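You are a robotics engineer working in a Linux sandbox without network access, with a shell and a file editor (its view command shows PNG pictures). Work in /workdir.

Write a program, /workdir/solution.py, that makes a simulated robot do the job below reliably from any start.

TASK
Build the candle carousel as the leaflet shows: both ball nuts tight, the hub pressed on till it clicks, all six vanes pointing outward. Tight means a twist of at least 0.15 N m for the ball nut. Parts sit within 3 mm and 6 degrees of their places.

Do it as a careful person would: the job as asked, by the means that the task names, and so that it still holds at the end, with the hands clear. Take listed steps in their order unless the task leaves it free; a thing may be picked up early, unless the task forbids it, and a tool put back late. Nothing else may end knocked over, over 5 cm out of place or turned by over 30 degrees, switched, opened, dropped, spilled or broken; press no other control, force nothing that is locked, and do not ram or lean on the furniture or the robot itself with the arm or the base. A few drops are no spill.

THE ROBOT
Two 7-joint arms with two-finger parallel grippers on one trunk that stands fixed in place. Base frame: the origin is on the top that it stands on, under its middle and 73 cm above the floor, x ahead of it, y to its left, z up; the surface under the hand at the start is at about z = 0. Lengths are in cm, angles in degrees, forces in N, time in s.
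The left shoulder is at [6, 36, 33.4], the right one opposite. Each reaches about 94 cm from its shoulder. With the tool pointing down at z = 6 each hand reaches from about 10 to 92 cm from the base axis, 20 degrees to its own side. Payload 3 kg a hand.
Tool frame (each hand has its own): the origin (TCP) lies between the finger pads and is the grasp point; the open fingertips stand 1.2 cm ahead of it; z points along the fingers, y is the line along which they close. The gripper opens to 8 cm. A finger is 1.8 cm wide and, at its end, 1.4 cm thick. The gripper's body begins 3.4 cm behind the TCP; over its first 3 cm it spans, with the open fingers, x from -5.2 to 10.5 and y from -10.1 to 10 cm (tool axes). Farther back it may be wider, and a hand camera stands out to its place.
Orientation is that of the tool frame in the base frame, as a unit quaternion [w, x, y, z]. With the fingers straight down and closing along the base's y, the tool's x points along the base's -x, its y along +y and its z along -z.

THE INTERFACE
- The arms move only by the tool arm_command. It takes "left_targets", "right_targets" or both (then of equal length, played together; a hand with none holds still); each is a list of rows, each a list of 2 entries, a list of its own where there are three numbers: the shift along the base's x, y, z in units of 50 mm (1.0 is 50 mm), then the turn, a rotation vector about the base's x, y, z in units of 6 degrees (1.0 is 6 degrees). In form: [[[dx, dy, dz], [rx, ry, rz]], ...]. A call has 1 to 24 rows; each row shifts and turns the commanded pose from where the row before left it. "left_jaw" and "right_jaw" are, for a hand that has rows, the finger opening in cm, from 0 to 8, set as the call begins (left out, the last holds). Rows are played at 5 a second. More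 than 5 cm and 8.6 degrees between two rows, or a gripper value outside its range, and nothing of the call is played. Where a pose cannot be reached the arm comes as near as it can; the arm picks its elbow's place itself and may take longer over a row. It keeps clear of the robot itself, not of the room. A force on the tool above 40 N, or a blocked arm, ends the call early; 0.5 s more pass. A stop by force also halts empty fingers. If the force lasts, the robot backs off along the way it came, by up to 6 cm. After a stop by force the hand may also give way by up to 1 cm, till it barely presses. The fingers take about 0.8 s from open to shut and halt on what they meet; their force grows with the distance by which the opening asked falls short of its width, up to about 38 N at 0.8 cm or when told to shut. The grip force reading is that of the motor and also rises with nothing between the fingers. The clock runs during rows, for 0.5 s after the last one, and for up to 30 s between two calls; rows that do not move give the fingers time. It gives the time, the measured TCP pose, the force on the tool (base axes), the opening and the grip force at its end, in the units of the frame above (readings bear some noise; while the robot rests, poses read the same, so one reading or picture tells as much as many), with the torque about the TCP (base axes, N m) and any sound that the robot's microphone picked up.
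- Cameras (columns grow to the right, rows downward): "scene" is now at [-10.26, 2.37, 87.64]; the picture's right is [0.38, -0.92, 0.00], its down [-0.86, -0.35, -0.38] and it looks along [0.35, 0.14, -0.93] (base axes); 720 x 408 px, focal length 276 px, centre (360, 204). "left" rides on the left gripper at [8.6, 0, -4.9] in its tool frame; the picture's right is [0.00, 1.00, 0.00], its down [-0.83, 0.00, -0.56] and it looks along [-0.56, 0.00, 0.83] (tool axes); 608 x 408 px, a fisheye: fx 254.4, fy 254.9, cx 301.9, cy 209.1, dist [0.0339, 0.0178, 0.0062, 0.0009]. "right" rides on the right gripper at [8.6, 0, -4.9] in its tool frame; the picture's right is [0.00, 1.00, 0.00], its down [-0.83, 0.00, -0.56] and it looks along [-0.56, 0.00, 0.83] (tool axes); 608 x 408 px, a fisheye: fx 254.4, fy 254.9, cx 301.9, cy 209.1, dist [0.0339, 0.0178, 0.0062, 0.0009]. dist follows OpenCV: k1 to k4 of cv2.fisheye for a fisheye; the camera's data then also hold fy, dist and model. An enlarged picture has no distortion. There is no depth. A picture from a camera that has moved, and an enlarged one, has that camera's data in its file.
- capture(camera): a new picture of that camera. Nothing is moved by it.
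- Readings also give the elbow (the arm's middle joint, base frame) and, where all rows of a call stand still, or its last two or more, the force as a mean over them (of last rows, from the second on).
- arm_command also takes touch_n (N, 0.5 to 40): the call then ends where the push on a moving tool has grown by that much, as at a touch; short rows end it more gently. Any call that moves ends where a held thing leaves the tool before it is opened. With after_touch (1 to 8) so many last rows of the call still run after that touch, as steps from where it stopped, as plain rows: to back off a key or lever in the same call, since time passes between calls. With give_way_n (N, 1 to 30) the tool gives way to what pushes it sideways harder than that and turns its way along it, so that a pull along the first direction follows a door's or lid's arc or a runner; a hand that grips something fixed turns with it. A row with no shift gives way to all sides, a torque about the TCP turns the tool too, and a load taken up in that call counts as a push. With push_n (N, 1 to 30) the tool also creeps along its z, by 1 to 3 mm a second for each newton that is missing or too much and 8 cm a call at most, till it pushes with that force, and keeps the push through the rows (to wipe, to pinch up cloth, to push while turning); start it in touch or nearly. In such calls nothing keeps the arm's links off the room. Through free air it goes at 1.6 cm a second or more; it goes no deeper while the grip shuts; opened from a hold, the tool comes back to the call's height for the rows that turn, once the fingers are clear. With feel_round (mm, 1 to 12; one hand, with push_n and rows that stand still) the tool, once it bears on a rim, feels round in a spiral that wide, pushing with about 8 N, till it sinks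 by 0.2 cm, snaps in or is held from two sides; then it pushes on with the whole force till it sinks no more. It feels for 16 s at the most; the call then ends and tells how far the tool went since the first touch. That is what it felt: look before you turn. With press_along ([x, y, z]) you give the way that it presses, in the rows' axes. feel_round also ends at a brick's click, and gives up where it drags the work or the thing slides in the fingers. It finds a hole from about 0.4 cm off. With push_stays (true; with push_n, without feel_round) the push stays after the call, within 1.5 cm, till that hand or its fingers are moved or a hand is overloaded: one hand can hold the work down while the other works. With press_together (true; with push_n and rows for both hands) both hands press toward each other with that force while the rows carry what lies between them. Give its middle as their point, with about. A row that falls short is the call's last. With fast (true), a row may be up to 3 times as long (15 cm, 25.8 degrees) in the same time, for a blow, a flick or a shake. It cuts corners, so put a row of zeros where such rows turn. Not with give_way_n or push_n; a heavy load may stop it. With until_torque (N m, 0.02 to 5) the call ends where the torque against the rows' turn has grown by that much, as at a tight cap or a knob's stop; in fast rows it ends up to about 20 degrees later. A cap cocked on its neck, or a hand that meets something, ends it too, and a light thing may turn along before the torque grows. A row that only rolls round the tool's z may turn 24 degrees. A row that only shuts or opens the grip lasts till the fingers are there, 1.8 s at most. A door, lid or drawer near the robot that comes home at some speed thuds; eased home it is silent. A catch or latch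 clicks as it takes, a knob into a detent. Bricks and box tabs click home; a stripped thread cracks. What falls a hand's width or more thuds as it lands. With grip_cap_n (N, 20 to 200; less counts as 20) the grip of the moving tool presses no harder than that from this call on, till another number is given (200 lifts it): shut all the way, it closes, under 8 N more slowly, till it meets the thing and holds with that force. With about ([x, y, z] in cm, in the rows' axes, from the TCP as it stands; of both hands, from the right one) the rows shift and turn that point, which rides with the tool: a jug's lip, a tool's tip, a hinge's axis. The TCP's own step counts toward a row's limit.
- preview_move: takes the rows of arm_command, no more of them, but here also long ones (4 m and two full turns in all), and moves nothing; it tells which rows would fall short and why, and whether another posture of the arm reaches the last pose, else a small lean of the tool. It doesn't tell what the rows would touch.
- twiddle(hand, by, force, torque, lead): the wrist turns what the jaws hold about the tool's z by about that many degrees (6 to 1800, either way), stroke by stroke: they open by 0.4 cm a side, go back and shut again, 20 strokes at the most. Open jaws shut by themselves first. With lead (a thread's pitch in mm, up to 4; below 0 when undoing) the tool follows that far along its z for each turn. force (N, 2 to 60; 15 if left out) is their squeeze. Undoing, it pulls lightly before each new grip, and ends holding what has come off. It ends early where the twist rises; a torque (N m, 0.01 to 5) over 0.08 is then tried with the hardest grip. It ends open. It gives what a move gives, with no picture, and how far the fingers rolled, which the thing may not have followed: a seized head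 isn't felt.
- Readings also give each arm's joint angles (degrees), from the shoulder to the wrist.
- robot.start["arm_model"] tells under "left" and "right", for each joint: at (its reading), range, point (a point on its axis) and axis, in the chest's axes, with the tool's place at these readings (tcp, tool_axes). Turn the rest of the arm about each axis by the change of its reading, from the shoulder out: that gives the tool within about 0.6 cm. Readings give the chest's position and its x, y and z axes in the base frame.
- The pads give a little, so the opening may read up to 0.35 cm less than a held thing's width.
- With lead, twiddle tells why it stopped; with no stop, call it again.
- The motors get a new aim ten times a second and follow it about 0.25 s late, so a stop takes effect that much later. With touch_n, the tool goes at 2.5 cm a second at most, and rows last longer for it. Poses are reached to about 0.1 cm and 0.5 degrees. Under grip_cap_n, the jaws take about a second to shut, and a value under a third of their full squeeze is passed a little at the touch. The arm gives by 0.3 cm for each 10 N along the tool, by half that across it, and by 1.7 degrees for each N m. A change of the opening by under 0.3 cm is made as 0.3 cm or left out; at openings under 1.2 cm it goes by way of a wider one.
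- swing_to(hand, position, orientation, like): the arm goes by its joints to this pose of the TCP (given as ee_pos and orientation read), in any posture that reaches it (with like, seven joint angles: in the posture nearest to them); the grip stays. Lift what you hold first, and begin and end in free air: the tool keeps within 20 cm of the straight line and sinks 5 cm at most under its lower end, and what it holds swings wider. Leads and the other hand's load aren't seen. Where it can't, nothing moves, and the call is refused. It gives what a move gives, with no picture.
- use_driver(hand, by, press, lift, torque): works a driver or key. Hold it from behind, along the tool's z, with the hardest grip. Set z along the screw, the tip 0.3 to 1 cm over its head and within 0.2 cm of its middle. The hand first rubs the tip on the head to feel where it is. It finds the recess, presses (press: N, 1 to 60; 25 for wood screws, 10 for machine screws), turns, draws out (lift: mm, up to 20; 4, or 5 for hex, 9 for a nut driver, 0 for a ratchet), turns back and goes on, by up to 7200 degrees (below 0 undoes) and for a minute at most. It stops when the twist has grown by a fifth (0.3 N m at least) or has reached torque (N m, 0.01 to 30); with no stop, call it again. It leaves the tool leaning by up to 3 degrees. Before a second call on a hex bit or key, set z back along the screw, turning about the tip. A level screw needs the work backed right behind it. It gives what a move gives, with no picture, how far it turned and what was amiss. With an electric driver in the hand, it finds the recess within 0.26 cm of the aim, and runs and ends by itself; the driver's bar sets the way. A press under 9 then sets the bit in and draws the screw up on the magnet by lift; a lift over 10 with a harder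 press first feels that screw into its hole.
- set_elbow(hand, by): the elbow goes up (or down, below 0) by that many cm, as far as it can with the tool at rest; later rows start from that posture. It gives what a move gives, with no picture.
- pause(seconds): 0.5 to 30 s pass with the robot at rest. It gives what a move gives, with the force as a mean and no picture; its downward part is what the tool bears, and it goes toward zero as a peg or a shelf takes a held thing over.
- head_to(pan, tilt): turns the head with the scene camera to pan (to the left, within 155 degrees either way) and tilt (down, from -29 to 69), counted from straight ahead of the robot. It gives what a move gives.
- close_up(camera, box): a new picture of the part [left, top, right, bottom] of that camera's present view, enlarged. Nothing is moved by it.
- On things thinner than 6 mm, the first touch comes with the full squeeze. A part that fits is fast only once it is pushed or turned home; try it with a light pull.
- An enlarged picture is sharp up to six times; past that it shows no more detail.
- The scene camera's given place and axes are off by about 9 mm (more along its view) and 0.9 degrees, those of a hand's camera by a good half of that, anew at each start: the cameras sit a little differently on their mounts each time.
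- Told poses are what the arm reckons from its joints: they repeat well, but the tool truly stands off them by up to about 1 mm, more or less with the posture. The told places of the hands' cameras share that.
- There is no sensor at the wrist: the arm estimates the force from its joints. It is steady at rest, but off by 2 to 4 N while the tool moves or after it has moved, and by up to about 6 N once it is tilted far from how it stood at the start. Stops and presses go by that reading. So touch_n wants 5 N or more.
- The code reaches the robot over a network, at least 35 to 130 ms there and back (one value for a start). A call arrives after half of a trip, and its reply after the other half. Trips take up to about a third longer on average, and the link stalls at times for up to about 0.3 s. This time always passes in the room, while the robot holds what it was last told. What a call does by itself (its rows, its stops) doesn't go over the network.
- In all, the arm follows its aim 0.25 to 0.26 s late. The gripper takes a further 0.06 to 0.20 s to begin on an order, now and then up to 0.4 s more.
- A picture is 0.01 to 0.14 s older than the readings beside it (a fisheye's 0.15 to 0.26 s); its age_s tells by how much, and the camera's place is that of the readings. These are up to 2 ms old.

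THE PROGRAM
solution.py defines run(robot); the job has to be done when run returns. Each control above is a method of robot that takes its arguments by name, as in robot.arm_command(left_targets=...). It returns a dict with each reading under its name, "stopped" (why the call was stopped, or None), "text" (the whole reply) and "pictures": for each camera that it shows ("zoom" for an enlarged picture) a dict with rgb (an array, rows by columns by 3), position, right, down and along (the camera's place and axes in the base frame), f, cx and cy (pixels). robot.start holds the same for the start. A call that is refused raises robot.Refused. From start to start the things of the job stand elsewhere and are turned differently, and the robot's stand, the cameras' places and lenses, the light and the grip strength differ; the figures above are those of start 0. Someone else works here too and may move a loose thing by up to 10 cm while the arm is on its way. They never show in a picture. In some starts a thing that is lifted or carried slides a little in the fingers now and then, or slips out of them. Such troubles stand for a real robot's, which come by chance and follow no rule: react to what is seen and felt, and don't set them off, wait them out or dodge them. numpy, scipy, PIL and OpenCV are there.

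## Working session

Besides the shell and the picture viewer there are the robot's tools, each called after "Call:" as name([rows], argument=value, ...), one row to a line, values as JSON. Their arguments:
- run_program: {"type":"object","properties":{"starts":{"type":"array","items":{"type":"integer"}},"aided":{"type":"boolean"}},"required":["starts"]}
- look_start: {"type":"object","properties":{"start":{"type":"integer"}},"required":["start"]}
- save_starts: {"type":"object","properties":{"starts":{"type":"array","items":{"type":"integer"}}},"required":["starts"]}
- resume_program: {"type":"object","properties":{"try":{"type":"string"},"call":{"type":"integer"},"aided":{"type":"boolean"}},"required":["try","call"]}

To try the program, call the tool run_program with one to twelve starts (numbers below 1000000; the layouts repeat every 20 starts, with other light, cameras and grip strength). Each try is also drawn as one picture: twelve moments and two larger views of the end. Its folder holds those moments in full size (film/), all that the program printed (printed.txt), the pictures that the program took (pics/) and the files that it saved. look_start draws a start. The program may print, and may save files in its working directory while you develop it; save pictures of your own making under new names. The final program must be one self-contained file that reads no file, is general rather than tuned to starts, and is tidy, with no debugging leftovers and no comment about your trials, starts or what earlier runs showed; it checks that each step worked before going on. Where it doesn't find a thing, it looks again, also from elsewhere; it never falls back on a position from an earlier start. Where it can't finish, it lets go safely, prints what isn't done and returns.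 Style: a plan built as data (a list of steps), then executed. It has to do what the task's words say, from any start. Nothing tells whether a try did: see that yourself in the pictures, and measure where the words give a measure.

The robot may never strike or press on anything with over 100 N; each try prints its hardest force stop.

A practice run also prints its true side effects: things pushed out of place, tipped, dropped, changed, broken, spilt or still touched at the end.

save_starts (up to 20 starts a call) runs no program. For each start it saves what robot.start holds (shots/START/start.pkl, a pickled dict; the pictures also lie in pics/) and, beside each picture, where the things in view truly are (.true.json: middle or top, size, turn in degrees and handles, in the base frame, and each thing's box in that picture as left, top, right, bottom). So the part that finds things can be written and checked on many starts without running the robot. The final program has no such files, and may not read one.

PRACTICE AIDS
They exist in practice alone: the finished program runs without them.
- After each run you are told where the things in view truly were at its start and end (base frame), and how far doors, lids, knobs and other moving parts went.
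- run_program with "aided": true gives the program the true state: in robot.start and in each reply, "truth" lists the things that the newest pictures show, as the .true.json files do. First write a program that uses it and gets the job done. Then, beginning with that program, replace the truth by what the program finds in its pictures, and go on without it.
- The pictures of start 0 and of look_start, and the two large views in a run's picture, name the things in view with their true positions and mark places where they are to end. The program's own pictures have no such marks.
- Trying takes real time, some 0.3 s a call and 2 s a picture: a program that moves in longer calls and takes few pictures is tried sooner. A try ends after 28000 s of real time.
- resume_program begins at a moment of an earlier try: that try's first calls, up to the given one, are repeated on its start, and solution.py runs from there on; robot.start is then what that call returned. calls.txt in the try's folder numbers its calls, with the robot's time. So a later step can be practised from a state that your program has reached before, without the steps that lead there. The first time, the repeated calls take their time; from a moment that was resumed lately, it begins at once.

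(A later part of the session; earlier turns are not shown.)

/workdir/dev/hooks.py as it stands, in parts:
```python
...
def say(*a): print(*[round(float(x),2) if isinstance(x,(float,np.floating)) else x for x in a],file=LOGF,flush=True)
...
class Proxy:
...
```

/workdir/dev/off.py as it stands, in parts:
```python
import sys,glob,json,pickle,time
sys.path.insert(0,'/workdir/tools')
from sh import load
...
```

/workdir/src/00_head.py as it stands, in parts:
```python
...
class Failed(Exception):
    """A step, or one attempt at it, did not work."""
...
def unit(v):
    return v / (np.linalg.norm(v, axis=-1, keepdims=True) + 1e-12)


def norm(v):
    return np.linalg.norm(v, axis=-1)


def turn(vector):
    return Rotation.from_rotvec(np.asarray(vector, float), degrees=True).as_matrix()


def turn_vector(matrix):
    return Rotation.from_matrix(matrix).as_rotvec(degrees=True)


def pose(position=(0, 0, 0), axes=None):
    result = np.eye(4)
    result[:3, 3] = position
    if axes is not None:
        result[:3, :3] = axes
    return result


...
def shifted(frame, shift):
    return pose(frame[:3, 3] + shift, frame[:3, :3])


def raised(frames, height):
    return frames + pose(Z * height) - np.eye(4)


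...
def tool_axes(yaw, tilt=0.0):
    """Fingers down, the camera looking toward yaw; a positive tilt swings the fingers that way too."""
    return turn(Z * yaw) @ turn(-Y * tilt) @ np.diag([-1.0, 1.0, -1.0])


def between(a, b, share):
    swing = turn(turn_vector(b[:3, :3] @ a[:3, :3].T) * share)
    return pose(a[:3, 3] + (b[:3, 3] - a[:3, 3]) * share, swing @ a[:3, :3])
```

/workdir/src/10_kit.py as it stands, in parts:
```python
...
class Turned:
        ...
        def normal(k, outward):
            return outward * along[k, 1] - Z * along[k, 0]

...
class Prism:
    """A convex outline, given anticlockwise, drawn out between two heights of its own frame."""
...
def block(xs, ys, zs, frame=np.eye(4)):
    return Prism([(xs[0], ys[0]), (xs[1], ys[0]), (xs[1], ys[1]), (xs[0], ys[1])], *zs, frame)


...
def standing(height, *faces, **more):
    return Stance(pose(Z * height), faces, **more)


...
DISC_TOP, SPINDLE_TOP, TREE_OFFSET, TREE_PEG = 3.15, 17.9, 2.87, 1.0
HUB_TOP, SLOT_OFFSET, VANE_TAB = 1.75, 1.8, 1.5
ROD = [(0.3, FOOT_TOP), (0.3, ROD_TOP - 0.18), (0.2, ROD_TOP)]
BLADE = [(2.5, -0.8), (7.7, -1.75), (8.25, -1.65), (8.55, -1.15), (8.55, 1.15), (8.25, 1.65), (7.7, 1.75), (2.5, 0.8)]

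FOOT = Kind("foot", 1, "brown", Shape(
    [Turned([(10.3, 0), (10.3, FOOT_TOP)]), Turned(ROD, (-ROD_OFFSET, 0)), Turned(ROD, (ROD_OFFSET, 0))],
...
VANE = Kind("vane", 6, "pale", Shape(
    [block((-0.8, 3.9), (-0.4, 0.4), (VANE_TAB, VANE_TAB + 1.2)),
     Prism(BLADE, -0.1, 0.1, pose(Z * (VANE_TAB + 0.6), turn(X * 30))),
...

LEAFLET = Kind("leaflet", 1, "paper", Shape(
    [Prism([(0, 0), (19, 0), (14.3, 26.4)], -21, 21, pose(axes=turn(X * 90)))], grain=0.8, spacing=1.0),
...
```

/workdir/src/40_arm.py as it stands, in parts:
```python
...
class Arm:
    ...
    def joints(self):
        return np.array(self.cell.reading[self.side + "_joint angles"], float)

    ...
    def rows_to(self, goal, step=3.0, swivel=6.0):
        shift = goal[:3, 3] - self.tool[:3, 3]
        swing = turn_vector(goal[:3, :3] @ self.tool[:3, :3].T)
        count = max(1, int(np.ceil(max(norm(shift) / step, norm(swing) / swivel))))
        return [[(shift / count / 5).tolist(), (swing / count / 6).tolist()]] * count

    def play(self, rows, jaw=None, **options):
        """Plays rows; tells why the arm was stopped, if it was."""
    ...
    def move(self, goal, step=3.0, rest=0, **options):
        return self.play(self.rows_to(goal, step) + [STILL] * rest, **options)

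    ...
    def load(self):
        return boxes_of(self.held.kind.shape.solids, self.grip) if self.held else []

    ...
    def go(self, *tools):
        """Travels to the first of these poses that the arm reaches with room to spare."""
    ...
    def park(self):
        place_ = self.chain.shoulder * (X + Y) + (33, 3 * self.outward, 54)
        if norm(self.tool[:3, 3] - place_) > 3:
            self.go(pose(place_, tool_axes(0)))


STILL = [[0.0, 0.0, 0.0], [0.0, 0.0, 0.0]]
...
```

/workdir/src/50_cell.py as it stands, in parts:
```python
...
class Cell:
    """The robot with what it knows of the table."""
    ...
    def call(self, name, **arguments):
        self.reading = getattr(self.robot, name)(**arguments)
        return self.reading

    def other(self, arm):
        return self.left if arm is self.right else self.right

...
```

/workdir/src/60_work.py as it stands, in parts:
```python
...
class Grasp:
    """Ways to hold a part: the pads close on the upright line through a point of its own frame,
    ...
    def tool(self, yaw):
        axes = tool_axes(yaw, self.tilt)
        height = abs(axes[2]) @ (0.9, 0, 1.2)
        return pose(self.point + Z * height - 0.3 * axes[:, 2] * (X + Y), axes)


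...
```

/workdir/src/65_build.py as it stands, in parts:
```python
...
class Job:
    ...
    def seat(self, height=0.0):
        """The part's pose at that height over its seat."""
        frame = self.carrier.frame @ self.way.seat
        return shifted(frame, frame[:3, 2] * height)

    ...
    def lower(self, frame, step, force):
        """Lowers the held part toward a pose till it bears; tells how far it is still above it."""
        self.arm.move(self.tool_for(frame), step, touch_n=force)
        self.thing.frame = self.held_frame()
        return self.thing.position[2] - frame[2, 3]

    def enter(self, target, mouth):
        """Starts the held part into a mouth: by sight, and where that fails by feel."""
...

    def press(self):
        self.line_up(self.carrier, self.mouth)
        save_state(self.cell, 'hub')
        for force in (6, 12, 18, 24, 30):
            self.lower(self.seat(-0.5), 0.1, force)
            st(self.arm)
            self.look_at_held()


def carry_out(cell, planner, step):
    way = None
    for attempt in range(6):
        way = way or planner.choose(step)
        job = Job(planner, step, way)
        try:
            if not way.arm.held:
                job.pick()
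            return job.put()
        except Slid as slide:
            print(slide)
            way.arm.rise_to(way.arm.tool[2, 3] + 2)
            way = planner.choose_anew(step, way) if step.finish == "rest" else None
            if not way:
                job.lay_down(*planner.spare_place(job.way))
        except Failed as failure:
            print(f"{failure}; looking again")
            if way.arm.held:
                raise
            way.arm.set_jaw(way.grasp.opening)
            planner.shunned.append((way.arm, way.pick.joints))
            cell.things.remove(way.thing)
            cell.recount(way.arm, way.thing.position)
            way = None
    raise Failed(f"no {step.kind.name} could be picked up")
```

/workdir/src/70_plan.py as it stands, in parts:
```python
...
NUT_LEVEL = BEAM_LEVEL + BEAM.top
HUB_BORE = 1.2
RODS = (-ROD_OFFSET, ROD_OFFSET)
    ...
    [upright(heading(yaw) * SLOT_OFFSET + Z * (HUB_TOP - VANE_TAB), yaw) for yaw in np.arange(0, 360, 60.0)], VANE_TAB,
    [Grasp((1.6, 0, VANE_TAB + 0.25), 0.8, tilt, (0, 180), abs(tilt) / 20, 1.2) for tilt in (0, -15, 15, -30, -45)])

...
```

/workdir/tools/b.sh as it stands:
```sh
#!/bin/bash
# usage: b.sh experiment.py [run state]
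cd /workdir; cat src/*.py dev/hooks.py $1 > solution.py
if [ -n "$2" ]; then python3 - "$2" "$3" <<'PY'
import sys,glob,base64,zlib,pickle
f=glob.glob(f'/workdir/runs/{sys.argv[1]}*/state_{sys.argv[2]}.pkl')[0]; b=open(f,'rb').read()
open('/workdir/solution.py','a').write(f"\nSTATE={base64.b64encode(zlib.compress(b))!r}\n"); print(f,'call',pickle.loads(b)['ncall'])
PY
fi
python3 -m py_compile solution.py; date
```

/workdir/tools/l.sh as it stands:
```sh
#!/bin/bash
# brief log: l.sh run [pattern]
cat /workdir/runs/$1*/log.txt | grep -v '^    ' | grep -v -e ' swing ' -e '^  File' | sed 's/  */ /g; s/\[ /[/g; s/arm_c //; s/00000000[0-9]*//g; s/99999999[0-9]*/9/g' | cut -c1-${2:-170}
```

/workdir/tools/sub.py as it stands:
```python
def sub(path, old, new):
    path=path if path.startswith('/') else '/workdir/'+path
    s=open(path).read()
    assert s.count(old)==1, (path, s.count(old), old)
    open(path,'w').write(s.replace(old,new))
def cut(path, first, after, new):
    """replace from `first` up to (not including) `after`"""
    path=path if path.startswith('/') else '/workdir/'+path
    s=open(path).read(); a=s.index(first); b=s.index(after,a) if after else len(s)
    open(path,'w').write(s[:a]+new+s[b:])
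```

View /tmp/a.png

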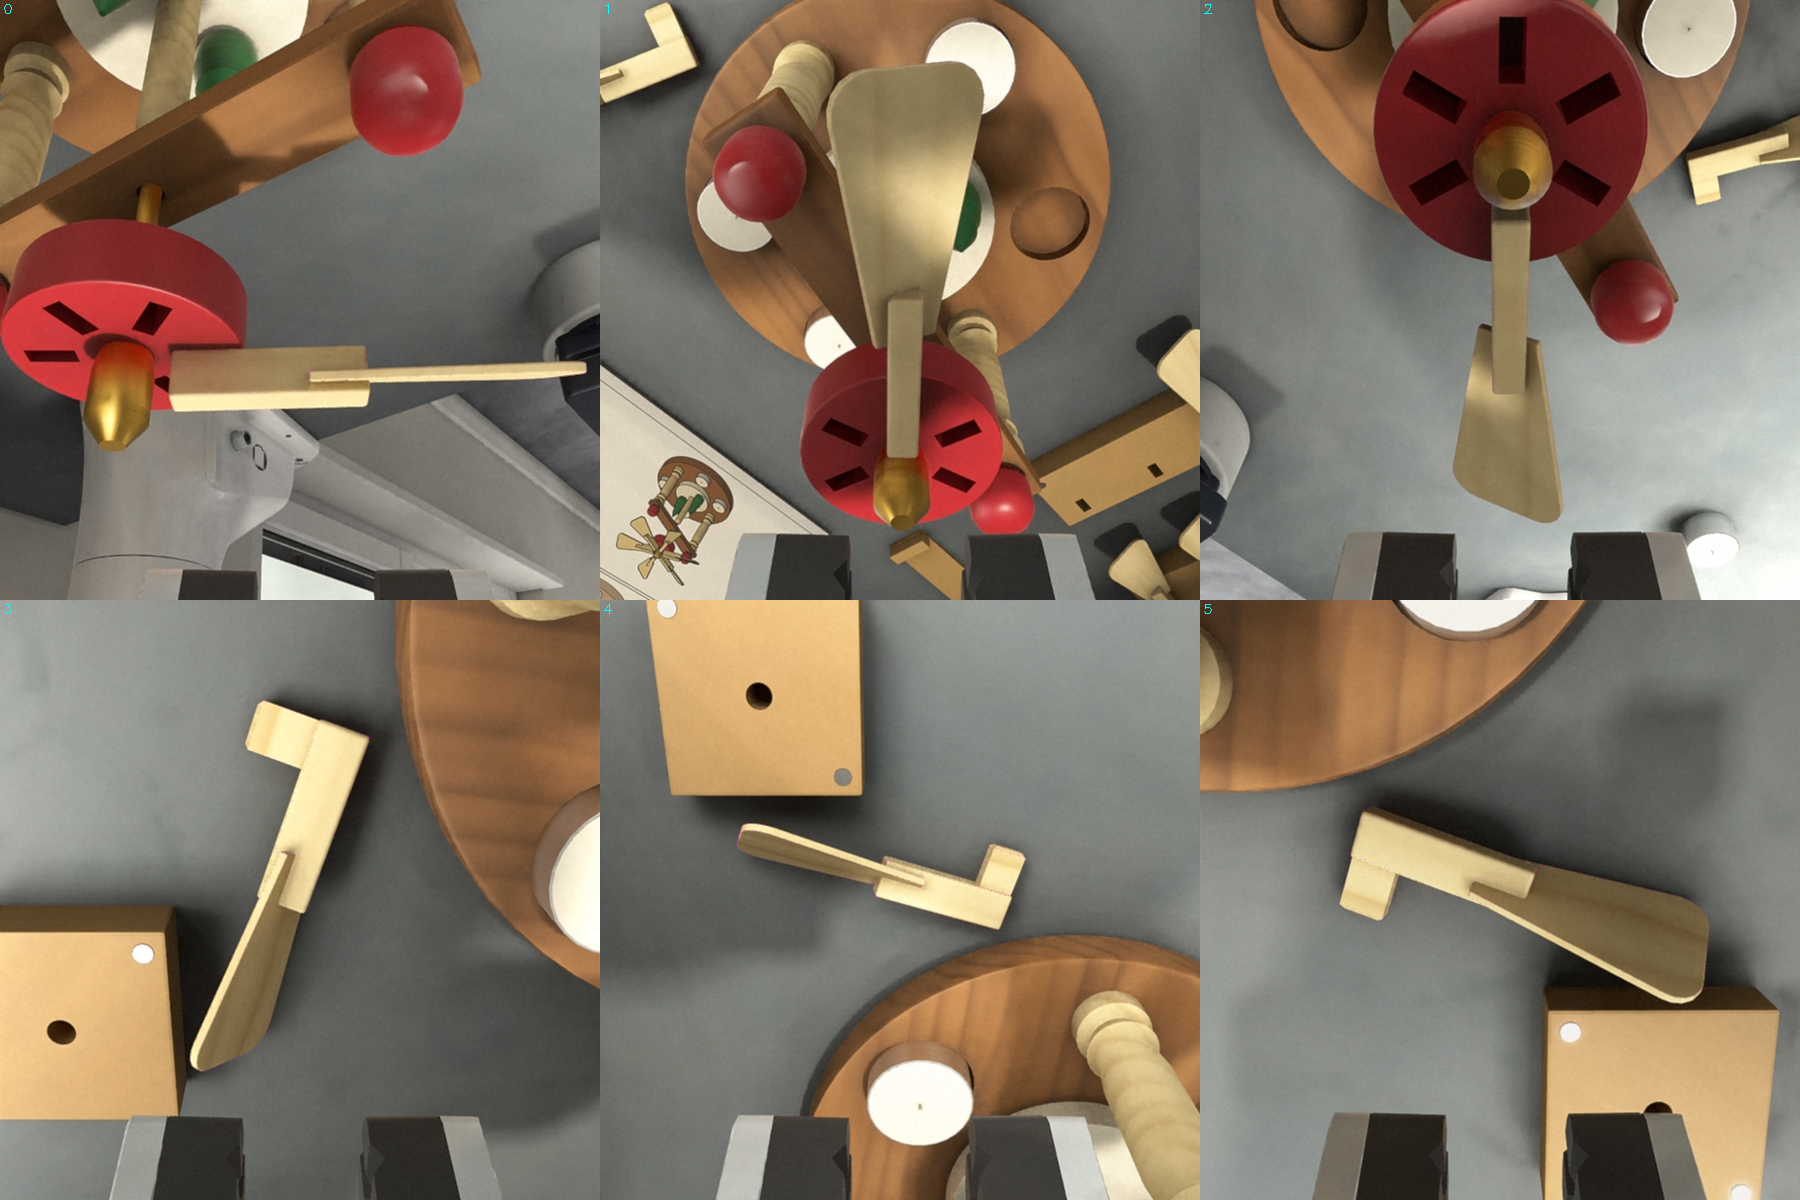

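```bash
cd /workdir; for d in runs/011* runs/015*; do echo $d $(stat -c '%y' $d/calls.txt | cut -c12-19) $(grep -h STATE $d/log.txt 2>/dev/null | tail -1) $(tail -1 $d/calls.txt | cut -c1-80); done; ls -la --time-style=full-iso runs/015_start3 runs/015_start4 | cut -c24-; nproc; free -g | head -2; ps aux --sort=-%cpu | head -5 | cut -c1-200
```

```text
runs/011_start1 00:00:00 41 49.4 s capture
runs/011_start3 00:00:00 40 44.7 s capture
runs/011_start4 00:00:00 40 45.4 s capture
runs/011_start5 00:00:00 40 42.8 s capture
runs/015_start3 00:00:00 STATE 7 call 331 real 674 354 515.1 s arm_command
runs/015_start4 00:00:00 STATE 1 call 68 real 131 83 109.4 s close_up


nt     4096 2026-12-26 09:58:24.444290926 +0000 .
nt     4096 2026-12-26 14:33:09.644800629 +0000 ..
nt     7395 1970-01-01 00:00:00.000000000 +0000 calls.txt
nt     4096 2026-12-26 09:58:24.400290924 +0000 film
nt  1487609 1970-01-01 00:00:00.000000000 +0000 film.png
nt   398539 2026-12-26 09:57:46.360289748 +0000 fits.pkl
nt    32830 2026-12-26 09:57:54.364289996 +0000 log.txt
nt    12288 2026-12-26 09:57:46.035945897 +0000 pics
nt      616 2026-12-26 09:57:54.364289996 +0000 printed.txt
nt 33357163 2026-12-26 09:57:46.072289739 +0000 shots.pkl
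nt    74872 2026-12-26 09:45:59.491946704 +0000 solution.py
nt    24124 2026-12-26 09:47:18.940270349 +0000 state_0.pkl
nt    24420 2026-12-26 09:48:17.336828937 +0000 state_1.pkl
nt    24424 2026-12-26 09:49:00.555064893 +0000 state_2.pkl
nt    24424 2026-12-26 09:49:59.301753351 +0000 state_3.pkl
nt    24309 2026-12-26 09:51:45.261662301 +0000 state_4.pkl
nt    24590 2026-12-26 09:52:41.915394985 +0000 state_5.pkl
nt    24454 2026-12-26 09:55:29.767272819 +0000 state_6.pkl
nt    24453 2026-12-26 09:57:15.055060920 +0000 state_7.pkl



nt     4096 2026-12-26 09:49:11.540273830 +0000 .
nt     4096 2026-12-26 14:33:09.644800629 +0000 ..
nt     1584 1970-01-01 00:00:00.000000000 +0000 calls.txt
nt     4096 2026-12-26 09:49:11.496273829 +0000 film
nt  1481763 1970-01-01 00:00:00.000000000 +0000 film.png
nt    15722 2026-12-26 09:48:34.964272700 +0000 fits.pkl
nt     6225 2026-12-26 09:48:54.104273291 +0000 log.txt
nt     4096 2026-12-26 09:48:34.786677336 +0000 pics
nt       41 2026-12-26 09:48:54.104273291 +0000 printed.txt
nt 10791858 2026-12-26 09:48:34.828272695 +0000 shots.pkl
nt    74872 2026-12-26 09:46:02.478823891 +0000 solution.py
nt    24257 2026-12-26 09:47:21.832137594 +0000 state_0.pkl
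nt    24625 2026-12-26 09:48:14.457242300 +0000 state_1.pkl
2
               total        used        free      shared  buff/cache   available
Mem:               3           0           3           0           0           3
USER       PID %CPU %MEM    VSZ   RSS TTY      STAT START   TIME COMMAND
root         1  0.2  0.3  65920 13616 ?        S<Ll 08:37   1:05 /process_api --firecracker-init --addr 0.0.0.0:2024 --max-ws-buffer-size 32768 --block-local-connections --log-vsock-port 5002 --contro
root      6396  0.2  0.0      0     0 ?        I    14:38   0:00 [kdamond.0]
root      6158  0.0  0.0      0     0 ?        I    14:27   0:00 [kworker/0:2-mm_percpu_wq]
```

```bash
cd /workdir; grep -h -i heard runs/*/log.txt | sed 's/.*\(heard[^]]*\).*/\1/' | sort | uniq -c; tools/l.sh 037 | sed -n '/STATE hub/,/STATE 13/p' | cut -c1-200; python3 - <<'E'
import pickle,glob
d=pickle.load(open(glob.glob('/workdir/runs/037*/state_13.pkl')[0],'rb')); print(list(d['reading'].keys()))
for n,f,c in d['things']: print(n,f[:3,3].round(2),c)
E
```

```text
      1 heard: snap'
      1 heard: thud'
STATE hub call 632 real 586
 #633 l 20 {'touch_n': 6} t 973.0 [31.65 5.49 18.7 ] F [0.9 0.2 1.6] g 5.71 in row 17 (left hand): the force on the tool changed by as much as was a 
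 t 973.0 [31.65 5.49 18.7 ] F [0.9 0.2 1.6] T [-0.12, 0.19, 0.08] gap 5.71 35.1 ["stopped in row 17 (left hand): the force on the tool changed by as much as was asked; th
 fit hub [5] m 0.67 [31.66 5.49 17.29] d [0.01 0. 0.01] [0.1 0.1 -0.1] lean 0.19
 fit hub [5] m 0.68 [31.67 5.5 17.3 ] d [0.02 0. 0.01] [0.1 0.1 -0.1] lean 0.14
 #635 l 6 {'touch_n': 12} t 975.3 [31.7 5.45 18.69] F [0.2 -0.1 1.5] g 5.71 in row 6 (left hand): the force on the tool changed by as much as was as 
 t 975.3 [31.7 5.45 18.69] F [0.2 -0.1 1.5] T [-0.1, 0.23, 0.03] gap 5.71 34.6 ["stopped in row 6 (left hand): the force on the tool changed by as much as was asked; the 
 fit hub [6] m 0.66 [31.71 5.46 17.29] d [-0. 0. 0.01] [0. 0.1 0. ] lean 0.12
 fit hub [6] m 0.66 [31.71 5.46 17.29] d [0. 0. 0.01] [0.1 0.2 0. ] lean 0.12
 #637 l 6 {'touch_n': 18} t 977.5 [31.67 5.42 18.65] F [0.5 0.5 14.1] g 5.71 
 t 977.5 [31.67 5.42 18.65] F [0.5 0.5 14.1] T [0.02, 0.23, 0.0] gap 5.71 34.8 []
 fit hub [7] m 0.66 [31.69 5.42 17.25] d [0. 0. 0.] [0.1 0.1 0.1] lean 0.21
 fit hub [7] m 0.67 [31.69 5.42 17.25] d [0. 0. 0.01] [0.1 0.1 0.1] lean 0.16
 #639 l 6 {'touch_n': 24} t 979.7 [31.68 5.43 18.54] F [-0.4 1. 23.9] g 5.71 
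 t 979.7 [31.68 5.43 18.54] F [-0.4 1. 23.9] T [0.17, 0.19, -0.03] gap 5.71 34.7 ['heard: snap']
 fit hub [8] m 0.66 [31.68 5.44 17.15] d [-0. 0. 0.01] [0. 0. -0.] lean 0.33
 fit hub [8] m 0.66 [31.69 5.44 17.16] d [0.01 0. 0.02] [0. 0. -0.] lean 0.34
 #641 l 5 {'touch_n': 30} t 981.7 [31.71 5.41 18.53] F [-0.8 2.7 35.4] g 5.71 
 t 981.7 [31.71 5.41 18.53] F [-0.8 2.7 35.4] T [0.27, 0.29, 0.0] gap 5.71 34.9 []
 fit hub [9] m 0.66 [31.72 5.42 17.15] d [-0. -0. 0.01] [0. 0.2 0.1] lean 0.34
 fit hub [9] m 0.66 [31.73 5.42 17.16] d [0.01 0. 0.02] [0. 0.3 0.1] lean 0.37
 #643 l 2 {'left_jaw': 6.5} t 984.2 [31.7 5.43 18.53] F [0.4 -0.6 -0.1] g 6.51 
 #644 l 6 t 986.0 [31.48 5.7 22.41] F [0. 0.2 -0.6] g 6.51 
 fit hub [10] m 0.81 [31.67 5.48 17.18] d [-0.05 0.06 0.03] [-0.2 -0.3 0.4] lean 0.3
STATE 13 call 645 real 646
['stopped', 'text', 't', 'left_ee_pos', 'left_orientation', 'left_wrist_force', 'left_mean force', 'left_wrist_torque', 'left_finger_gap', 'left_grip_force', 'left_joint angles', 'left_elbow', 'right_ee_pos', 'right_orientation', 'right_wrist_force', 'right_mean force', 'right_wrist_torque', 'right_finger_gap', 'right_grip_force', 'right_joint angles', 'right_elbow', "left joints allow a turn about the tool's z of", 'chest position', 'chest axes', 'head pan, tilt']
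foot [31.6   5.56 -0.06] None
leaflet [52.32  2.44  0.08] None
turntable [31.67  5.54  0.51] 0
tree [28.85  6.09  2.56] 2
tree [34.55  4.99  2.56] 2
hub [31.67  5.48 17.18] 2
beam [31.6   5.63 12.48] 0
vane [24.5  43.76  0.4 ] None
vane [29.73 43.76  0.4 ] None
vane [29.7  29.78  0.43] None
vane [34.91 43.75  0.41] None
vane [24.49 29.78  0.42] None
vane [34.9  29.78  0.44] None
pillar [30.72 -2.25  1.88] 0
pillar [32.47 13.38  1.95] 0
tealight [37.34  0.52  1.22] 0
tealight [24.81  1.71  1.11] 0
tealight [38.26  9.17  1.29] 0
ball nut [32.44 13.69 13.66] 0
ball nut [30.69 -2.09 13.5 ] 0
tealight [ 22.14 -30.39   0.04] None
```

```bash
cd /workdir; for r in 015_start3 016 018 019 021 029 036 037; do grep -h -e "^WAY" -e "_jaw': 0.0" runs/$r*/log.txt | awk '/^WAY/{n=$2} /_jaw/{for(i=1;i<=NF;i++) if($i=="g") print n,$(i+1)}'; done | sort | uniq -c | awk '{printf "%s %s x%s; ",$2,$3,$1}'; echo
python3 - <<'E'
import sys; sys.path.insert(0,'/workdir/tools')
from sub import *
cut('src/10_kit.py','BLADE = ','FOOT = Kind','''BLADE = [(2.61, -0.78), (8.03, -1.73), (8.5, -1.55), (8.77, -1.06), (8.77, 1.06), (8.5, 1.55), (8.03, 1.73), (2.61, 0.78)]
TAB = [(-0.5, 0), (0.5, 0), (0.595, 0.1), (0.595, VANE_TAB), (-0.595, VANE_TAB), (-0.595, 0.1)]

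''')
sub('src/10_kit.py','VANE_TAB = 1.75, 1.8, 1.5','VANE_TAB = 1.75, 1.8, 1.48')
cut('src/10_kit.py','    [block((-0.8, 3.9)','LEAFLET = Kind','''    [block((-0.63, 3.96), (-0.385, 0.385), (VANE_TAB, VANE_TAB + 1.24)),
     Prism(BLADE, -0.105, 0.105, pose(Z * (VANE_TAB + 0.625), turn(X * 28.8))),
     Prism(TAB, -0.25, 0.25, pose(axes=turn(X * 90)))], spacing=0.35),
    360, [standing(0.47, 2.8, yaws=range(0, 360, 6), lean=(0.5, 1.5))])

''')
sub('src/70_plan.py','[Grasp((1.6, 0, VANE_TAB + 0.25), 0.8, tilt, (0, 180), abs(tilt) / 20, 1.2) for tilt in (0, -15, 15, -30, -45)]','[Grasp((1.2, 0, VANE_TAB + 0.25), 0.78, tilt, (0,), abs(tilt) / 20, 1.2) for tilt in (0, -15, 15, -30)]')
sub('src/70_plan.py','HUB_BORE = 1.2','HUB_BORE = 1.25')
cut('src/65_build.py','    def press(self):','def carry_out','''    def press(self):
        """Pushes the hub down the spindle, harder each time, till it clicks."""
        self.enter(self.carrier, self.mouth)
        self.lower(self.seat(), 0.1, 6)
        for depth in (0.5, 0.75, 0.95):
            self.lower(self.seat(-depth), 0.1, 34)
            if self.cell.heard("snap", "click"):
                return
        raise Failed(f"the {self.name} did not click")


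''')
sub('src/50_cell.py','''    def other(self, arm):''','''    def heard(self, *sounds):
        """Whether the microphone picked up one of these during the last call."""
        return any(sound in line for line in self.reading["text"].splitlines() if line.startswith("heard") for sound in sounds)

    def other(self, arm):''')
E
tools/l.sh 037 | sed -n '/STATE 13/,/STATE 14/p' | cut -c1-150 | grep -v fit | head -70
```

```text
ball 2.37 x12; ball 2.38 x2; ball 2.39 x3; ball 2.41 x2; ball 2.42 x1; ball 2.44 x1; ball 2.45 x2; ball 2.46 x5; ball 2.48 x3; ball 2.51 x1; ball 2.74 x2; beam 2.72 x2; beam 2.73 x1; beam 2.77 x1; hub 5.68 x1; hub 5.71 x1; pillar 2.42 x1; pillar 2.59 x2; tealight 3.65 x1; tealight 3.67 x2; tree 2.37 x3; tree 3.72 x1; turntable 0.55 x1; vane 0.71 x1; vane 1.05 x1; 
STATE 13 call 645 real 646
WAY vane [34.9 29.78 0.44] right tilt 0 yaws 90 110 cost 0.58 0.0 0.0 [66. 47. -0. 88. 0. 45. -24.] [55. -6. 0. 141. -0. 45. -55.] cpu 1.37
 #649 r 2 {'right_jaw': 2.0} t 994.6 [38.99 -39. 54.04] F [0.1 0.6 0.3] g 2.0 
 #655 r 1 t 1001.3 [34.91 28.15 6.91] F [0.2 0.1 -0.1] g 2.0 
 #656 r 9 {'touch_n': 8} t 1003.7 [34.95 28.19 3.7 ] F [-1.7 -1.7 1.8] g 2.0 
 #658 r 3 t 1005.2 [34.87 28.2 3.51] F [-1. -0.3 1.3] g 2.0 
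 #659 r 3 t 1006.4 [34.88 28.09 3.53] F [-2.2 1.1 0. ] g 2.0 
 #660 r 2 {'right_jaw': 0.0} t 1007.8 [34.85 28.15 3.67] F [-2.7 1.4 1.7] g 1.05 
 #661 r 5 t 1009.5 [34.97 28.12 6.99] F [-0.8 0.6 0.5] g 1.04 
 #668 r 5 t 1018.1 [35.3 2.28 23.91] F [-1.3 1.5 -0.4] g 1.04 
 #670 r 3 t 1020.6 [32.93 2.24 23.67] F [1.7 -0.3 0. ] g 1.04 
 #671 r 5 t 1022.2 [32.88 2.24 22.63] F [-0.6 -0.8 0.7] g 1.04 
 #673 r 3 t 1024.0 [32.9 2.3 22.37] F [-0.5 -1.6 0.9] g 1.04 
 #674 r 3 t 1025.2 [32.9 2.3 22.37] F [-0.8 -1.4 0.9] g 1.04 
 #675 r 3 t 1026.4 [32.9 2.3 22.37] F [-0.6 -1.5 0.9] g 1.04 
 #676 r 9 {'touch_n': 7} t 1028.9 [32.95 2.18 21.59] F [-0.2 -4.1 4.1] g 1.04 
 #677 r 11 {'touch_n': 10} t 1031.4 [32.99 2.36 21.3 ] F [-0.2 -1.6 2.7] g 0.73 in row 9 (right hand): the force on the tool changed by as much as was
 #678 r 9 {'touch_n': 14} t 1033.8 [32.93 2.26 21.01] F [0.5 -2. 12.1] g 0.73 
 #679 r 6 {'touch_n': 18} t 1035.6 [33. 2.18 20.5 ] F [2.5 -4. 13.3] g 0.74 
 #680 r 2 {'right_jaw': 1.6} t 1037.8 [32.98 2.17 20.58] F [-1.2 1. -0.5] g 1.64 ['heard: thud']
 #681 r 5 t 1039.5 [32.78 2.17 23.46] F [-0.5 -0.6 -0.8] g 1.64 
 #683 r 2 {'right_jaw': 2.0} t 1040.8 [32.78 2.16 23.44] F [-0.4 -0.5 -0.8] g 2.04 
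 found [('vane', 35.3, -5.3, 0.4, -24, 0)]
WAY vane [29.7 29.78 0.43] right tilt 0 yaws -90 -130 cost 0.28 0.1 0.0 [62. 44. 9. 94. -9. 42. -195.] [59. -8. -0. 143. 0. 45. -171.] cpu 1.1
 #690 r 2 {'right_jaw': 2.0} t 1052.0 [31.72 2.46 35.38] F [-1.2 1.7 -0.4] g 2.04 
 #696 r 1 t 1060.7 [29.68 28.29 6.88] F [-1.5 0.5 -1.8] g 2.04 
 #697 r 9 {'touch_n': 8} t 1063.1 [29.66 28.38 3.66] F [-1.8 0.7 -1.1] g 2.04 
 #699 r 3 t 1064.6 [29.69 28.31 3.31] F [-1.7 0.6 0.5] g 2.04 
 #700 r 3 t 1065.9 [29.68 28.2 3.3 ] F [-1.7 0.9 0.4] g 2.04 
 #701 r 2 {'right_jaw': 0.0} t 1067.3 [29.63 28.28 3.34] F [-0.4 1.7 0.7] g 0.71 
 #702 r 5 t 1068.9 [29.6 28.27 6.85] F [-0.8 0.1 -1.4] g 0.71 
 #709 r 1 t 1077.6 [29.52 2.96 23.36] F [-2.1 -1.5 2.8] g 0.71 
 #710 r 5 t 1079.3 [29.49 3.08 22.32] F [-0.6 2.2 0.3] g 0.71 
 #712 r 3 t 1081.0 [29.66 3.13 22.18] F [-0.6 2.6 0.8] g 0.71 
 #713 r 3 t 1082.2 [29.54 3.09 22.09] F [-0.1 2.2 0.2] g 0.71 
 #714 r 8 {'touch_n': 7} t 1084.3 [29.54 3.1 21.82] F [0.3 0.6 1. ] g 0.71 in row 7 (right hand): the force on the tool changed by as much as was a 
 #715 r 3 t 1085.5 [29.5 3.02 23.84] F [-0.2 0.9 -0.8] g 0.71 
 #717 r 4 t 1087.1 [29.52 1.6 23.84] F [-1.5 1.9 0.3] g 0.71 
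 #719 r 2 t 1089.2 [29.52 2.98 23.35] F [-2.2 -1. 1.3] g 0.71 
 #720 r 4 t 1090.6 [29.54 3.1 22.34] F [-3. 1.9 2.5] g 0.71 
 #722 r 3 t 1092.3 [29.5 3.1 22.14] F [-2.4 2.3 3. ] g 0.71 
 #723 r 3 t 1093.5 [29.63 3.02 22.12] F [-2.6 1.8 1.5] g 0.71 
 #724 r 3 t 1094.8 [29.64 3.02 22.12] F [-2.7 1.8 1.4] g 0.71 
 #725 r 8 {'touch_n': 7} t 1096.9 [29.52 3.14 21.85] F [-0.9 1.6 0.8] g 0.71 in row 8 (right hand): the force on the tool changed by as much as was a 
 #726 r 3 {'push_n': 8, 'feel_round': 3, 'press_along': [0, 0, -1]} t 1109.5 [29.63 3.13 20.33] F [-1.3 0.9 1.8] g 0.71 in row 3 (right hand): it sank
 #727 r 1 {'touch_n': 10} t 1110.3 [29.63 3.14 20.33] F [-1.2 1. 1.5] g 0.71 
 #728 r 2 {'right_jaw': 1.6} t 1111.5 [29.65 3.15 20.25] F [-0.6 0.4 1.8] g 1.61 
 #729 r 5 t 1113.1 [29.65 3.12 23.82] F [0.2 0.1 -1. ] g 1.61 
STATE 14 call 730 real 879
```

```bash
cd /workdir; cat > /tmp/e.py <<'E'
def run(robot):
    robot=Proxy(robot); cell=Cell(robot); cell.floor=20
    for a in cell.arms: a.move(shifted(a.tool,Z*12))
    cell.left.park(); a=cell.right
    rng=np.random.default_rng(1)
    def row(v): return [(np.array(v)/5).tolist(),[0.,0.,0.]]
    for k,(xy,yaw) in enumerate([((30,3),-130),((33,8),-60),((35,5),170),((29,7),20)]):
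        g=pose((*xy,27),tool_axes(yaw)); a.go(raised(g,3))
        for mode in range(2):
            goal=shifted(g,rng.normal(0,0.3,3)*(1,1,0))
            a.move(raised(goal,1.2),1.0); a.move(raised(goal,0.25),0.5,rest=2)
            E=[a.tool[:3,3]-goal[:3,3]]
            side=np.cross(Z,unit((goal[:3,3]-a.chain.shoulder)*(1,1,0)))*0.25
            for it in range(3):
                if mode==0:
                    r=a.rows_to(goal)[0]
                    a.play([[(np.array(r[0])+(side+Z*0.5)/5).tolist(),r[1]],STILL,row(-side),row(-Z*.25),row(-Z*.25),STILL])
                else:
                    a.move(raised(goal,0.15*(1-it)),rest=1)
                E.append(a.tool[:3,3]-goal[:3,3])
            for it in range(2):
                a.play([row(-Z*.1)]*3,touch_n=7); E.append(a.tool[:3,3]-goal[:3,3])
            say('RES',k,mode,a.joints[4].round(),' '.join('%d,%d,%d'%tuple((e*100).round()) for e in E),turn_vector(a.tool[:3,:3]@goal[:3,:3].T))
E
tools/b.sh /tmp/e.py
```

```text
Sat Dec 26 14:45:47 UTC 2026
```

Call:
run_program(starts=[3])

```text
start 3: the program crashed; ended at 31 s after 21 calls; force stops 0; side effects: none; picture: runs/039_start3/film.png
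truly, at the start (base frame, cm): carousel foot middle [31.6, 5.5, 7.4], turned -97.0 degrees; tall tealight middle [21.9, -10.1, 1.0], turned -84.0 degrees; tall tealight middle [15.1, -13.7, 1.0], turned -111.0 degrees; tall tealight middle [17.4, -22.4, 1.0], turned -119.0 degrees; tall tealight middle [22.1, -30.4, 1.0], turned -79.0 degrees; turntable with spindle middle [42.5, -13.0, 9.3], turned -90.0 degrees; turned tree middle [39.0, -22.7, 3.5], turned -90.0 degrees; turned pillar middle [33.6, -10.8, 5.3], turned -100.0 degrees; turned tree middle [39.0, -28.3, 3.5], turned -90.0 degrees; turned pillar middle [28.9, -15.9, 5.3], turned -77.0 degrees; cross beam middle [42.0, 30.3, 0.5], turned -82.0 degrees; wooden vane middle [24.5, 39.9, 1.9], turned -90.0 degrees; wooden vane middle [29.7, 39.9, 1.9], turned -90.0 degrees; wooden vane middle [34.9, 39.9, 1.9], turned -90.0 degrees; wooden vane middle [24.5, 25.9, 1.9], turned -90.0 degrees; wooden vane middle [29.7, 25.9, 1.9], turned -90.0 degrees
truly, at the end (base frame, cm): carousel foot middle [31.6, 5.5, 7.4], turned -97.0 degrees; tall tealight middle [21.9, -10.1, 1.0], turned -84.0 degrees; tall tealight middle [15.1, -13.7, 1.0], turned -111.0 degrees; tall tealight middle [17.4, -22.4, 1.0], turned -119.0 degrees; tall tealight middle [22.1, -30.4, 1.0], turned -79.0 degrees; turntable with spindle middle [42.5, -13.0, 9.3], turned -90.0 degrees; turned tree middle [39.0, -22.7, 3.5], turned -90.0 degrees; turned pillar middle [33.6, -10.8, 5.3], turned -100.0 degrees; turned tree middle [39.0, -28.3, 3.5], turned -90.0 degrees; turned pillar middle [28.9, -15.9, 5.3], turned -77.0 degrees; cross beam middle [42.0, 30.3, 0.5], turned -82.0 degrees; wooden vane middle [24.5, 39.9, 1.9],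 turned -90.0 degrees; wooden vane middle [29.7, 39.9, 1.9], turned -90.0 degrees; wooden vane middle [34.9, 39.9, 1.9], turned -90.0 degrees; wooden vane middle [24.5, 25.9, 1.9], turned -90.0 degrees; wooden vane middle [29.7, 25.9, 1.9], turned -90.0 degrees
Traceback (most recent call last):
  File "solution.py", line 1961, in run
    g=pose((*xy,27),tool_axes(yaw)); a.go(raised(g,3))
                                     ~~~~^^^^^^^^^^^^^
  File "solution.py", line 1150, in go
    raise Failed("the arm finds no free place there")
<run_path>.Failed: the arm finds no free place there
```

```bash
cd /workdir; grep RES runs/039*/log.txt; sed -i 's/cell.floor=20/cell.floor=15/; s/(\*xy,27)/(*xy,25)/; s/a.go(raised(g,3))/a.go(raised(g,3),raised(g,1))/; s/((33,8),-60),((35,5),170),((29,7),20)/((33,8),-60),((35,5),110),((29,7),20)/' /tmp/e.py; tail -3 runs/039*/log.txt | cut -c1-200
```

```text
RES 0 0 1.0 0,2,26 -5,3,4 6,1,3 -3,-5,-6 -3,-2,-37 -3,0,-66 [0.01 0.26 0.31]
RES 0 1 1.0 0,0,19 0,0,20 -1,1,2 0,1,-17 0,2,-45 2,4,-77 [ 0.26 -0.01  0.05]
  #20 arm_c r 3 {'touch_n': 7} t 29.9 [29.61  3.29 26.55] F [ 0.3 -0.2  1.4] g 7.99  
  #21 arm_c r 3 {'touch_n': 7} t 31.1 [29.63  3.31 26.23] F [-0.2  0.   1.6] g 7.99  
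RES 0 1 1.0 0,0,19 0,0,20 -1,1,2 0,1,-17 0,2,-45 2,4,-77 [ 0.26 -0.01  0.05]
```

```bash
cd /workdir; cat > /tmp/e.py <<'E'
def run(robot):
    robot=Proxy(robot); cell=Cell(robot); cell.floor=12
    for a in cell.arms: a.move(shifted(a.tool,Z*12))
    cell.left.park(); a=cell.right
    rng=np.random.default_rng(1)
    def row(v): return [(np.array(v)/5).tolist(),[0.,0.,0.]]
    for k,(xy,yaw) in enumerate([((30,3),-130),((33,8),-60),((35,5),110),((29,7),20)]):
        g=pose((*xy,25),tool_axes(yaw))
        try: a.go(raised(g,2))
        except Failed: continue
        for mode in (0,1,2,0,1,2):
            goal=shifted(g,rng.normal(0,0.1,3)*(1,1,0))
            a.move(shifted(raised(goal,2),rng.normal(0,1.5,3)*(1,1,0)),1.0)
            a.move(raised(goal,1.2),1.0); a.move(raised(goal,0.5),0.5,rest=2)
            goal=shifted(goal,rng.normal(0,0.08,3)*(1,1,0))
            E=[a.tool[:3,3]-goal[:3,3]]
            for it in range(4):
                if mode==0: a.move(raised(goal,0.1*(3-it)),rest=1)
                if mode==1: a.move(between(a.tool,raised(goal,0.1*(3-it)),0.8),0.03)
                if mode==2: a.move(raised(goal,0.1*(3-it)),rest=5)
                E.append(a.tool[:3,3]-goal[:3,3])
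            for it in range(2):
                a.play([row(-Z*.1)]*2,touch_n=7); E.append(a.tool[:3,3]-goal[:3,3])
            say('RES',k,mode,a.joints[4].round(),' '.join('%d,%d,%d'%tuple((e*100).round()) for e in E),turn_vector(a.tool[:3,:3]@goal[:3,:3].T).round(1))
E
tools/b.sh /tmp/e.py
```

```text
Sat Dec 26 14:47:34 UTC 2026
```

Call:
run_program(starts=[3])

```text
start 3: the program ran to its end; ended at 233 s after 173 calls; force stops 0; side effects: none; picture: runs/040_start3/film.png
truly, at the start (base frame, cm): carousel foot middle [31.6, 5.5, 7.4], turned -97.0 degrees; tall tealight middle [21.9, -10.1, 1.0], turned -84.0 degrees; tall tealight middle [15.1, -13.7, 1.0], turned -111.0 degrees; tall tealight middle [17.4, -22.4, 1.0], turned -119.0 degrees; tall tealight middle [22.1, -30.4, 1.0], turned -79.0 degrees; turntable with spindle middle [42.5, -13.0, 9.3], turned -90.0 degrees; turned tree middle [39.0, -22.7, 3.5], turned -90.0 degrees; turned pillar middle [33.6, -10.8, 5.3], turned -100.0 degrees; turned tree middle [39.0, -28.3, 3.5], turned -90.0 degrees; turned pillar middle [28.9, -15.9, 5.3], turned -77.0 degrees; cross beam middle [42.0, 30.3, 0.5], turned -82.0 degrees; wooden vane middle [24.5, 39.9, 1.9], turned -90.0 degrees; wooden vane middle [29.7, 39.9, 1.9], turned -90.0 degrees; wooden vane middle [34.9, 39.9, 1.9], turned -90.0 degrees; wooden vane middle [24.5, 25.9, 1.9], turned -90.0 degrees; wooden vane middle [29.7, 25.9, 1.9], turned -90.0 degrees
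truly, at the end (base frame, cm): carousel foot middle [31.6, 5.5, 7.4], turned -97.0 degrees; tall tealight middle [21.9, -10.1, 1.0], turned -84.0 degrees; tall tealight middle [15.1, -13.7, 1.0], turned -111.0 degrees; tall tealight middle [17.4, -22.4, 1.0], turned -119.0 degrees; tall tealight middle [22.1, -30.4, 1.0], turned -79.0 degrees; turntable with spindle middle [42.5, -13.0, 9.3], turned -90.0 degrees; turned tree middle [39.0, -22.7, 3.5], turned -90.0 degrees; turned pillar middle [33.6, -10.8, 5.3], turned -100.0 degrees; turned tree middle [39.0, -28.3, 3.5], turned -90.0 degrees; turned pillar middle [28.9, -15.9, 5.3], turned -77.0 degrees; cross beam middle [42.0, 30.3, 0.5], turned -82.0 degrees; wooden vane middle [24.5, 39.9, 1.9], turned -90.0 degrees; wooden vane middle [29.7, 39.9, 1.9], turned -90.0 degrees; wooden vane middle [34.9, 39.9, 1.9], turned -90.0 degrees; wooden vane middle [24.5, 25.9, 1.9], turned -90.0 degrees; wooden vane middle [29.7, 25.9, 1.9], turned -90.0 degrees
```

```bash
cd /workdir; grep RES runs/040*/log.txt | sort -k3,3 -s
```

```text
RES 0 0 1.0 1,-7,50 3,-1,36 3,-3,16 2,8,13 -6,-6,2 -6,-4,-19 -8,-6,-40 [ 0.4 -0.1  0.2]
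RES 0 0 1.0 -13,0,48 -3,6,29 0,-7,22 9,3,10 -3,2,1 -1,4,-20 -1,3,-41 [ 0.3  0.1 -0.3]
RES 2 0 0.0 2,-2,56 4,-2,30 -4,5,23 8,1,4 -2,-1,-3 -3,0,-19 -2,0,-43 [-0.1  0.3  0.1]
RES 2 0 0.0 -4,-1,49 -6,-3,28 6,-1,16 6,0,17 -4,0,-4 -4,-2,-25 -3,0,-38 [ 0.2 -0.5  0.4]
RES 3 0 1.0 6,1,54 0,-3,24 1,5,17 -2,-5,14 -3,-5,-2 -1,0,-17 -2,2,-43 [ 0.2  0.2 -0.1]
RES 3 0 0.0 -16,-9,52 6,1,28 -5,-1,18 5,1,16 -4,2,-1 -2,2,-25 -1,6,-37 [-0.2 -0.2 -0.2]
RES 0 1 0.0 -7,-6,52 -8,5,31 4,-5,19 3,4,19 4,-4,-1 5,-6,-25 3,-2,-39 [-0.3  0.1 -0.3]
RES 0 1 1.0 -1,9,49 -2,9,27 0,-1,29 -1,-2,6 -1,-1,7 -1,-1,-20 -1,-1,-31 [0.2 0.1 0.1]
RES 2 1 0.0 -5,-6,46 -8,-6,28 7,4,17 -2,-8,15 -2,9,6 -2,4,-18 -3,6,-32 [-0.1  0.1 -0.2]
RES 2 1 1.0 3,0,49 -6,0,31 0,-4,18 0,-5,18 -2,8,10 4,7,-21 2,11,-36 [0.3 0.1 0.1]
RES 3 1 1.0 -8,-19,56 3,-4,31 2,4,20 -10,1,23 0,4,-3 -1,3,-27 1,2,-41 [ 0.  -0.2  0.1]
RES 3 1 1.0 -3,5,56 -4,2,32 -4,2,22 7,1,8 2,0,10 1,0,-13 1,1,-35 [-0.1 -0.  -0.1]
RES 0 2 1.0 28,16,45 -1,1,35 -2,2,15 1,-8,16 -3,3,-5 -2,5,-20 -3,3,-42 [ 0.1 -0.2  0.2]
RES 0 2 1.0 14,-4,48 -7,3,30 4,4,19 -5,-6,11 4,3,0 7,3,-21 6,6,-36 [ 0.2  0.1 -0.1]
RES 2 2 0.0 1,5,48 2,-5,29 -2,7,18 2,-4,18 -7,-5,-5 -6,-4,-19 -10,-5,-42 [ 0.1  0.1 -0.2]
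RES 2 2 1.0 -8,6,47 -5,-3,36 6,6,22 -3,-3,12 1,0,-4 0,-2,-26 3,0,-40 [ 0.3  0.1 -0. ]
RES 3 2 1.0 4,-3,51 5,-3,32 -5,0,18 -6,2,8 5,2,-4 5,5,-20 7,3,-40 [-0.1  0.5  0.3]
RES 3 2 1.0 1,-12,50 3,-1,30 2,-3,20 -1,0,10 0,8,-4 1,8,-12 -1,10,-36 [ 0.3  0.1 -0.1]
```

```bash
cd /workdir; python3 - <<'E'
import numpy as np,glob
G={0:(30,3),2:(35,5),3:(29,7)}
for l in sorted([l for l in open(glob.glob('runs/040*/log.txt')[0]) if l.startswith('RES')],key=lambda l:l.split()[2]):
    p=l.split(); k,m=int(p[1]),int(p[2]); E=np.array([[int(x) for x in q.split(',')] for q in p[4:11]])
    r=np.array(G[k])-(6,-36); r=r/np.linalg.norm(r); t=np.array([-r[1],r[0]])
    print(m,'tan',(E[:,:2]@t).round().astype(int),' rad',(E[:,:2]@r).round().astype(int),' z',E[:,2]-[50,30,20,10,0,-20,-40])
E
```

```text
0 tan [-5 -3 -4  2  2  3  4]  rad [-5  1 -1  8 -8 -7 -9]  z [ 0  6 -4  3  2  1  0]
0 tan [11  6 -4 -6  4  3  2]  rad [-7  4 -6  7  0  3  2]  z [-2 -1  2  0  1  0 -1]
0 tan [-3 -4  6 -6  1  2  2]  rad [ 0  1  2  5 -2 -2 -1]  z [ 6  0  3 -6 -3  1 -3]
0 tan [ 3  3 -5 -5  3  2  2]  rad [-3 -6  3  3 -2 -4 -2]  z [-1 -2 -4  7 -4 -5  2]
0 tan [-5 -1  1 -1  0  1  3]  rad [ 4 -3  5 -5 -6  0  1]  z [ 4 -6 -3  4 -2  3 -3]
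0 tan [10 -5  4 -4  4  3  4]  rad [-15   4  -3   3   0   1   5]  z [ 2 -2 -2  6 -1 -5  3]
1 tan [ 3  9 -6  0 -6 -7 -4]  rad [-9  0 -2  5 -1 -2  0]  z [ 2  1 -1  9 -1 -5  1]
1 tan [ 6  6 -1  0  0  0  0]  rad [ 7  7 -1 -2 -1 -1 -1]  z [-1 -3  9 -4  7  0  9]
1 tan [ 1  3 -3 -3  7  4  6]  rad [ -8 -10   7  -8   6   2   3]  z [-4 -2 -3  5  6  2  8]
1 tan [-2  5 -2 -3  6  1  5]  rad [ 2 -3 -3 -4  5  8 10]  z [-1  1 -2  8 10 -1  4]
1 tan [-2 -5  0  9  2  2  0]  rad [-21  -2   4  -4   4   2   2]  z [ 6  1  0 13 -3 -7 -1]
1 tan [ 5  4  4 -6 -2 -1  0]  rad [3 0 0 4 1 0 1]  z [ 6  2  2 -2 10  7  5]
2 tan [-15   1   3  -5   4   4   4]  rad [28  0  1 -6  1  3  1]  z [-5  5 -5  6 -5  0 -2]
2 tan [-14   8  -1   1  -2  -4  -2]  rad [ 4 -1  6 -8  5  6  8]  z [-2  0 -1  1  0 -1  4]
2 tan [ 2 -5  6 -4  3  3  5]  rad [  5  -3   5  -2  -8  -7 -10]  z [-2 -1 -2  8 -5  1 -2]
2 tan [10  2 -1  1 -1 -1 -2]  rad [ 0 -5  8 -4  1 -2  2]  z [-3  6  2  2 -4 -6  0]
2 tan [-5 -6  4  6 -3 -2 -5]  rad [-1  0 -2 -1  4  7  6]  z [ 1  2 -2 -2 -4  0  0]
2 tan [-7 -3 -3  1  4  3  6]  rad [-10   1  -2   0   7   8   8]  z [ 0  0  0  0 -4  8  4]
```

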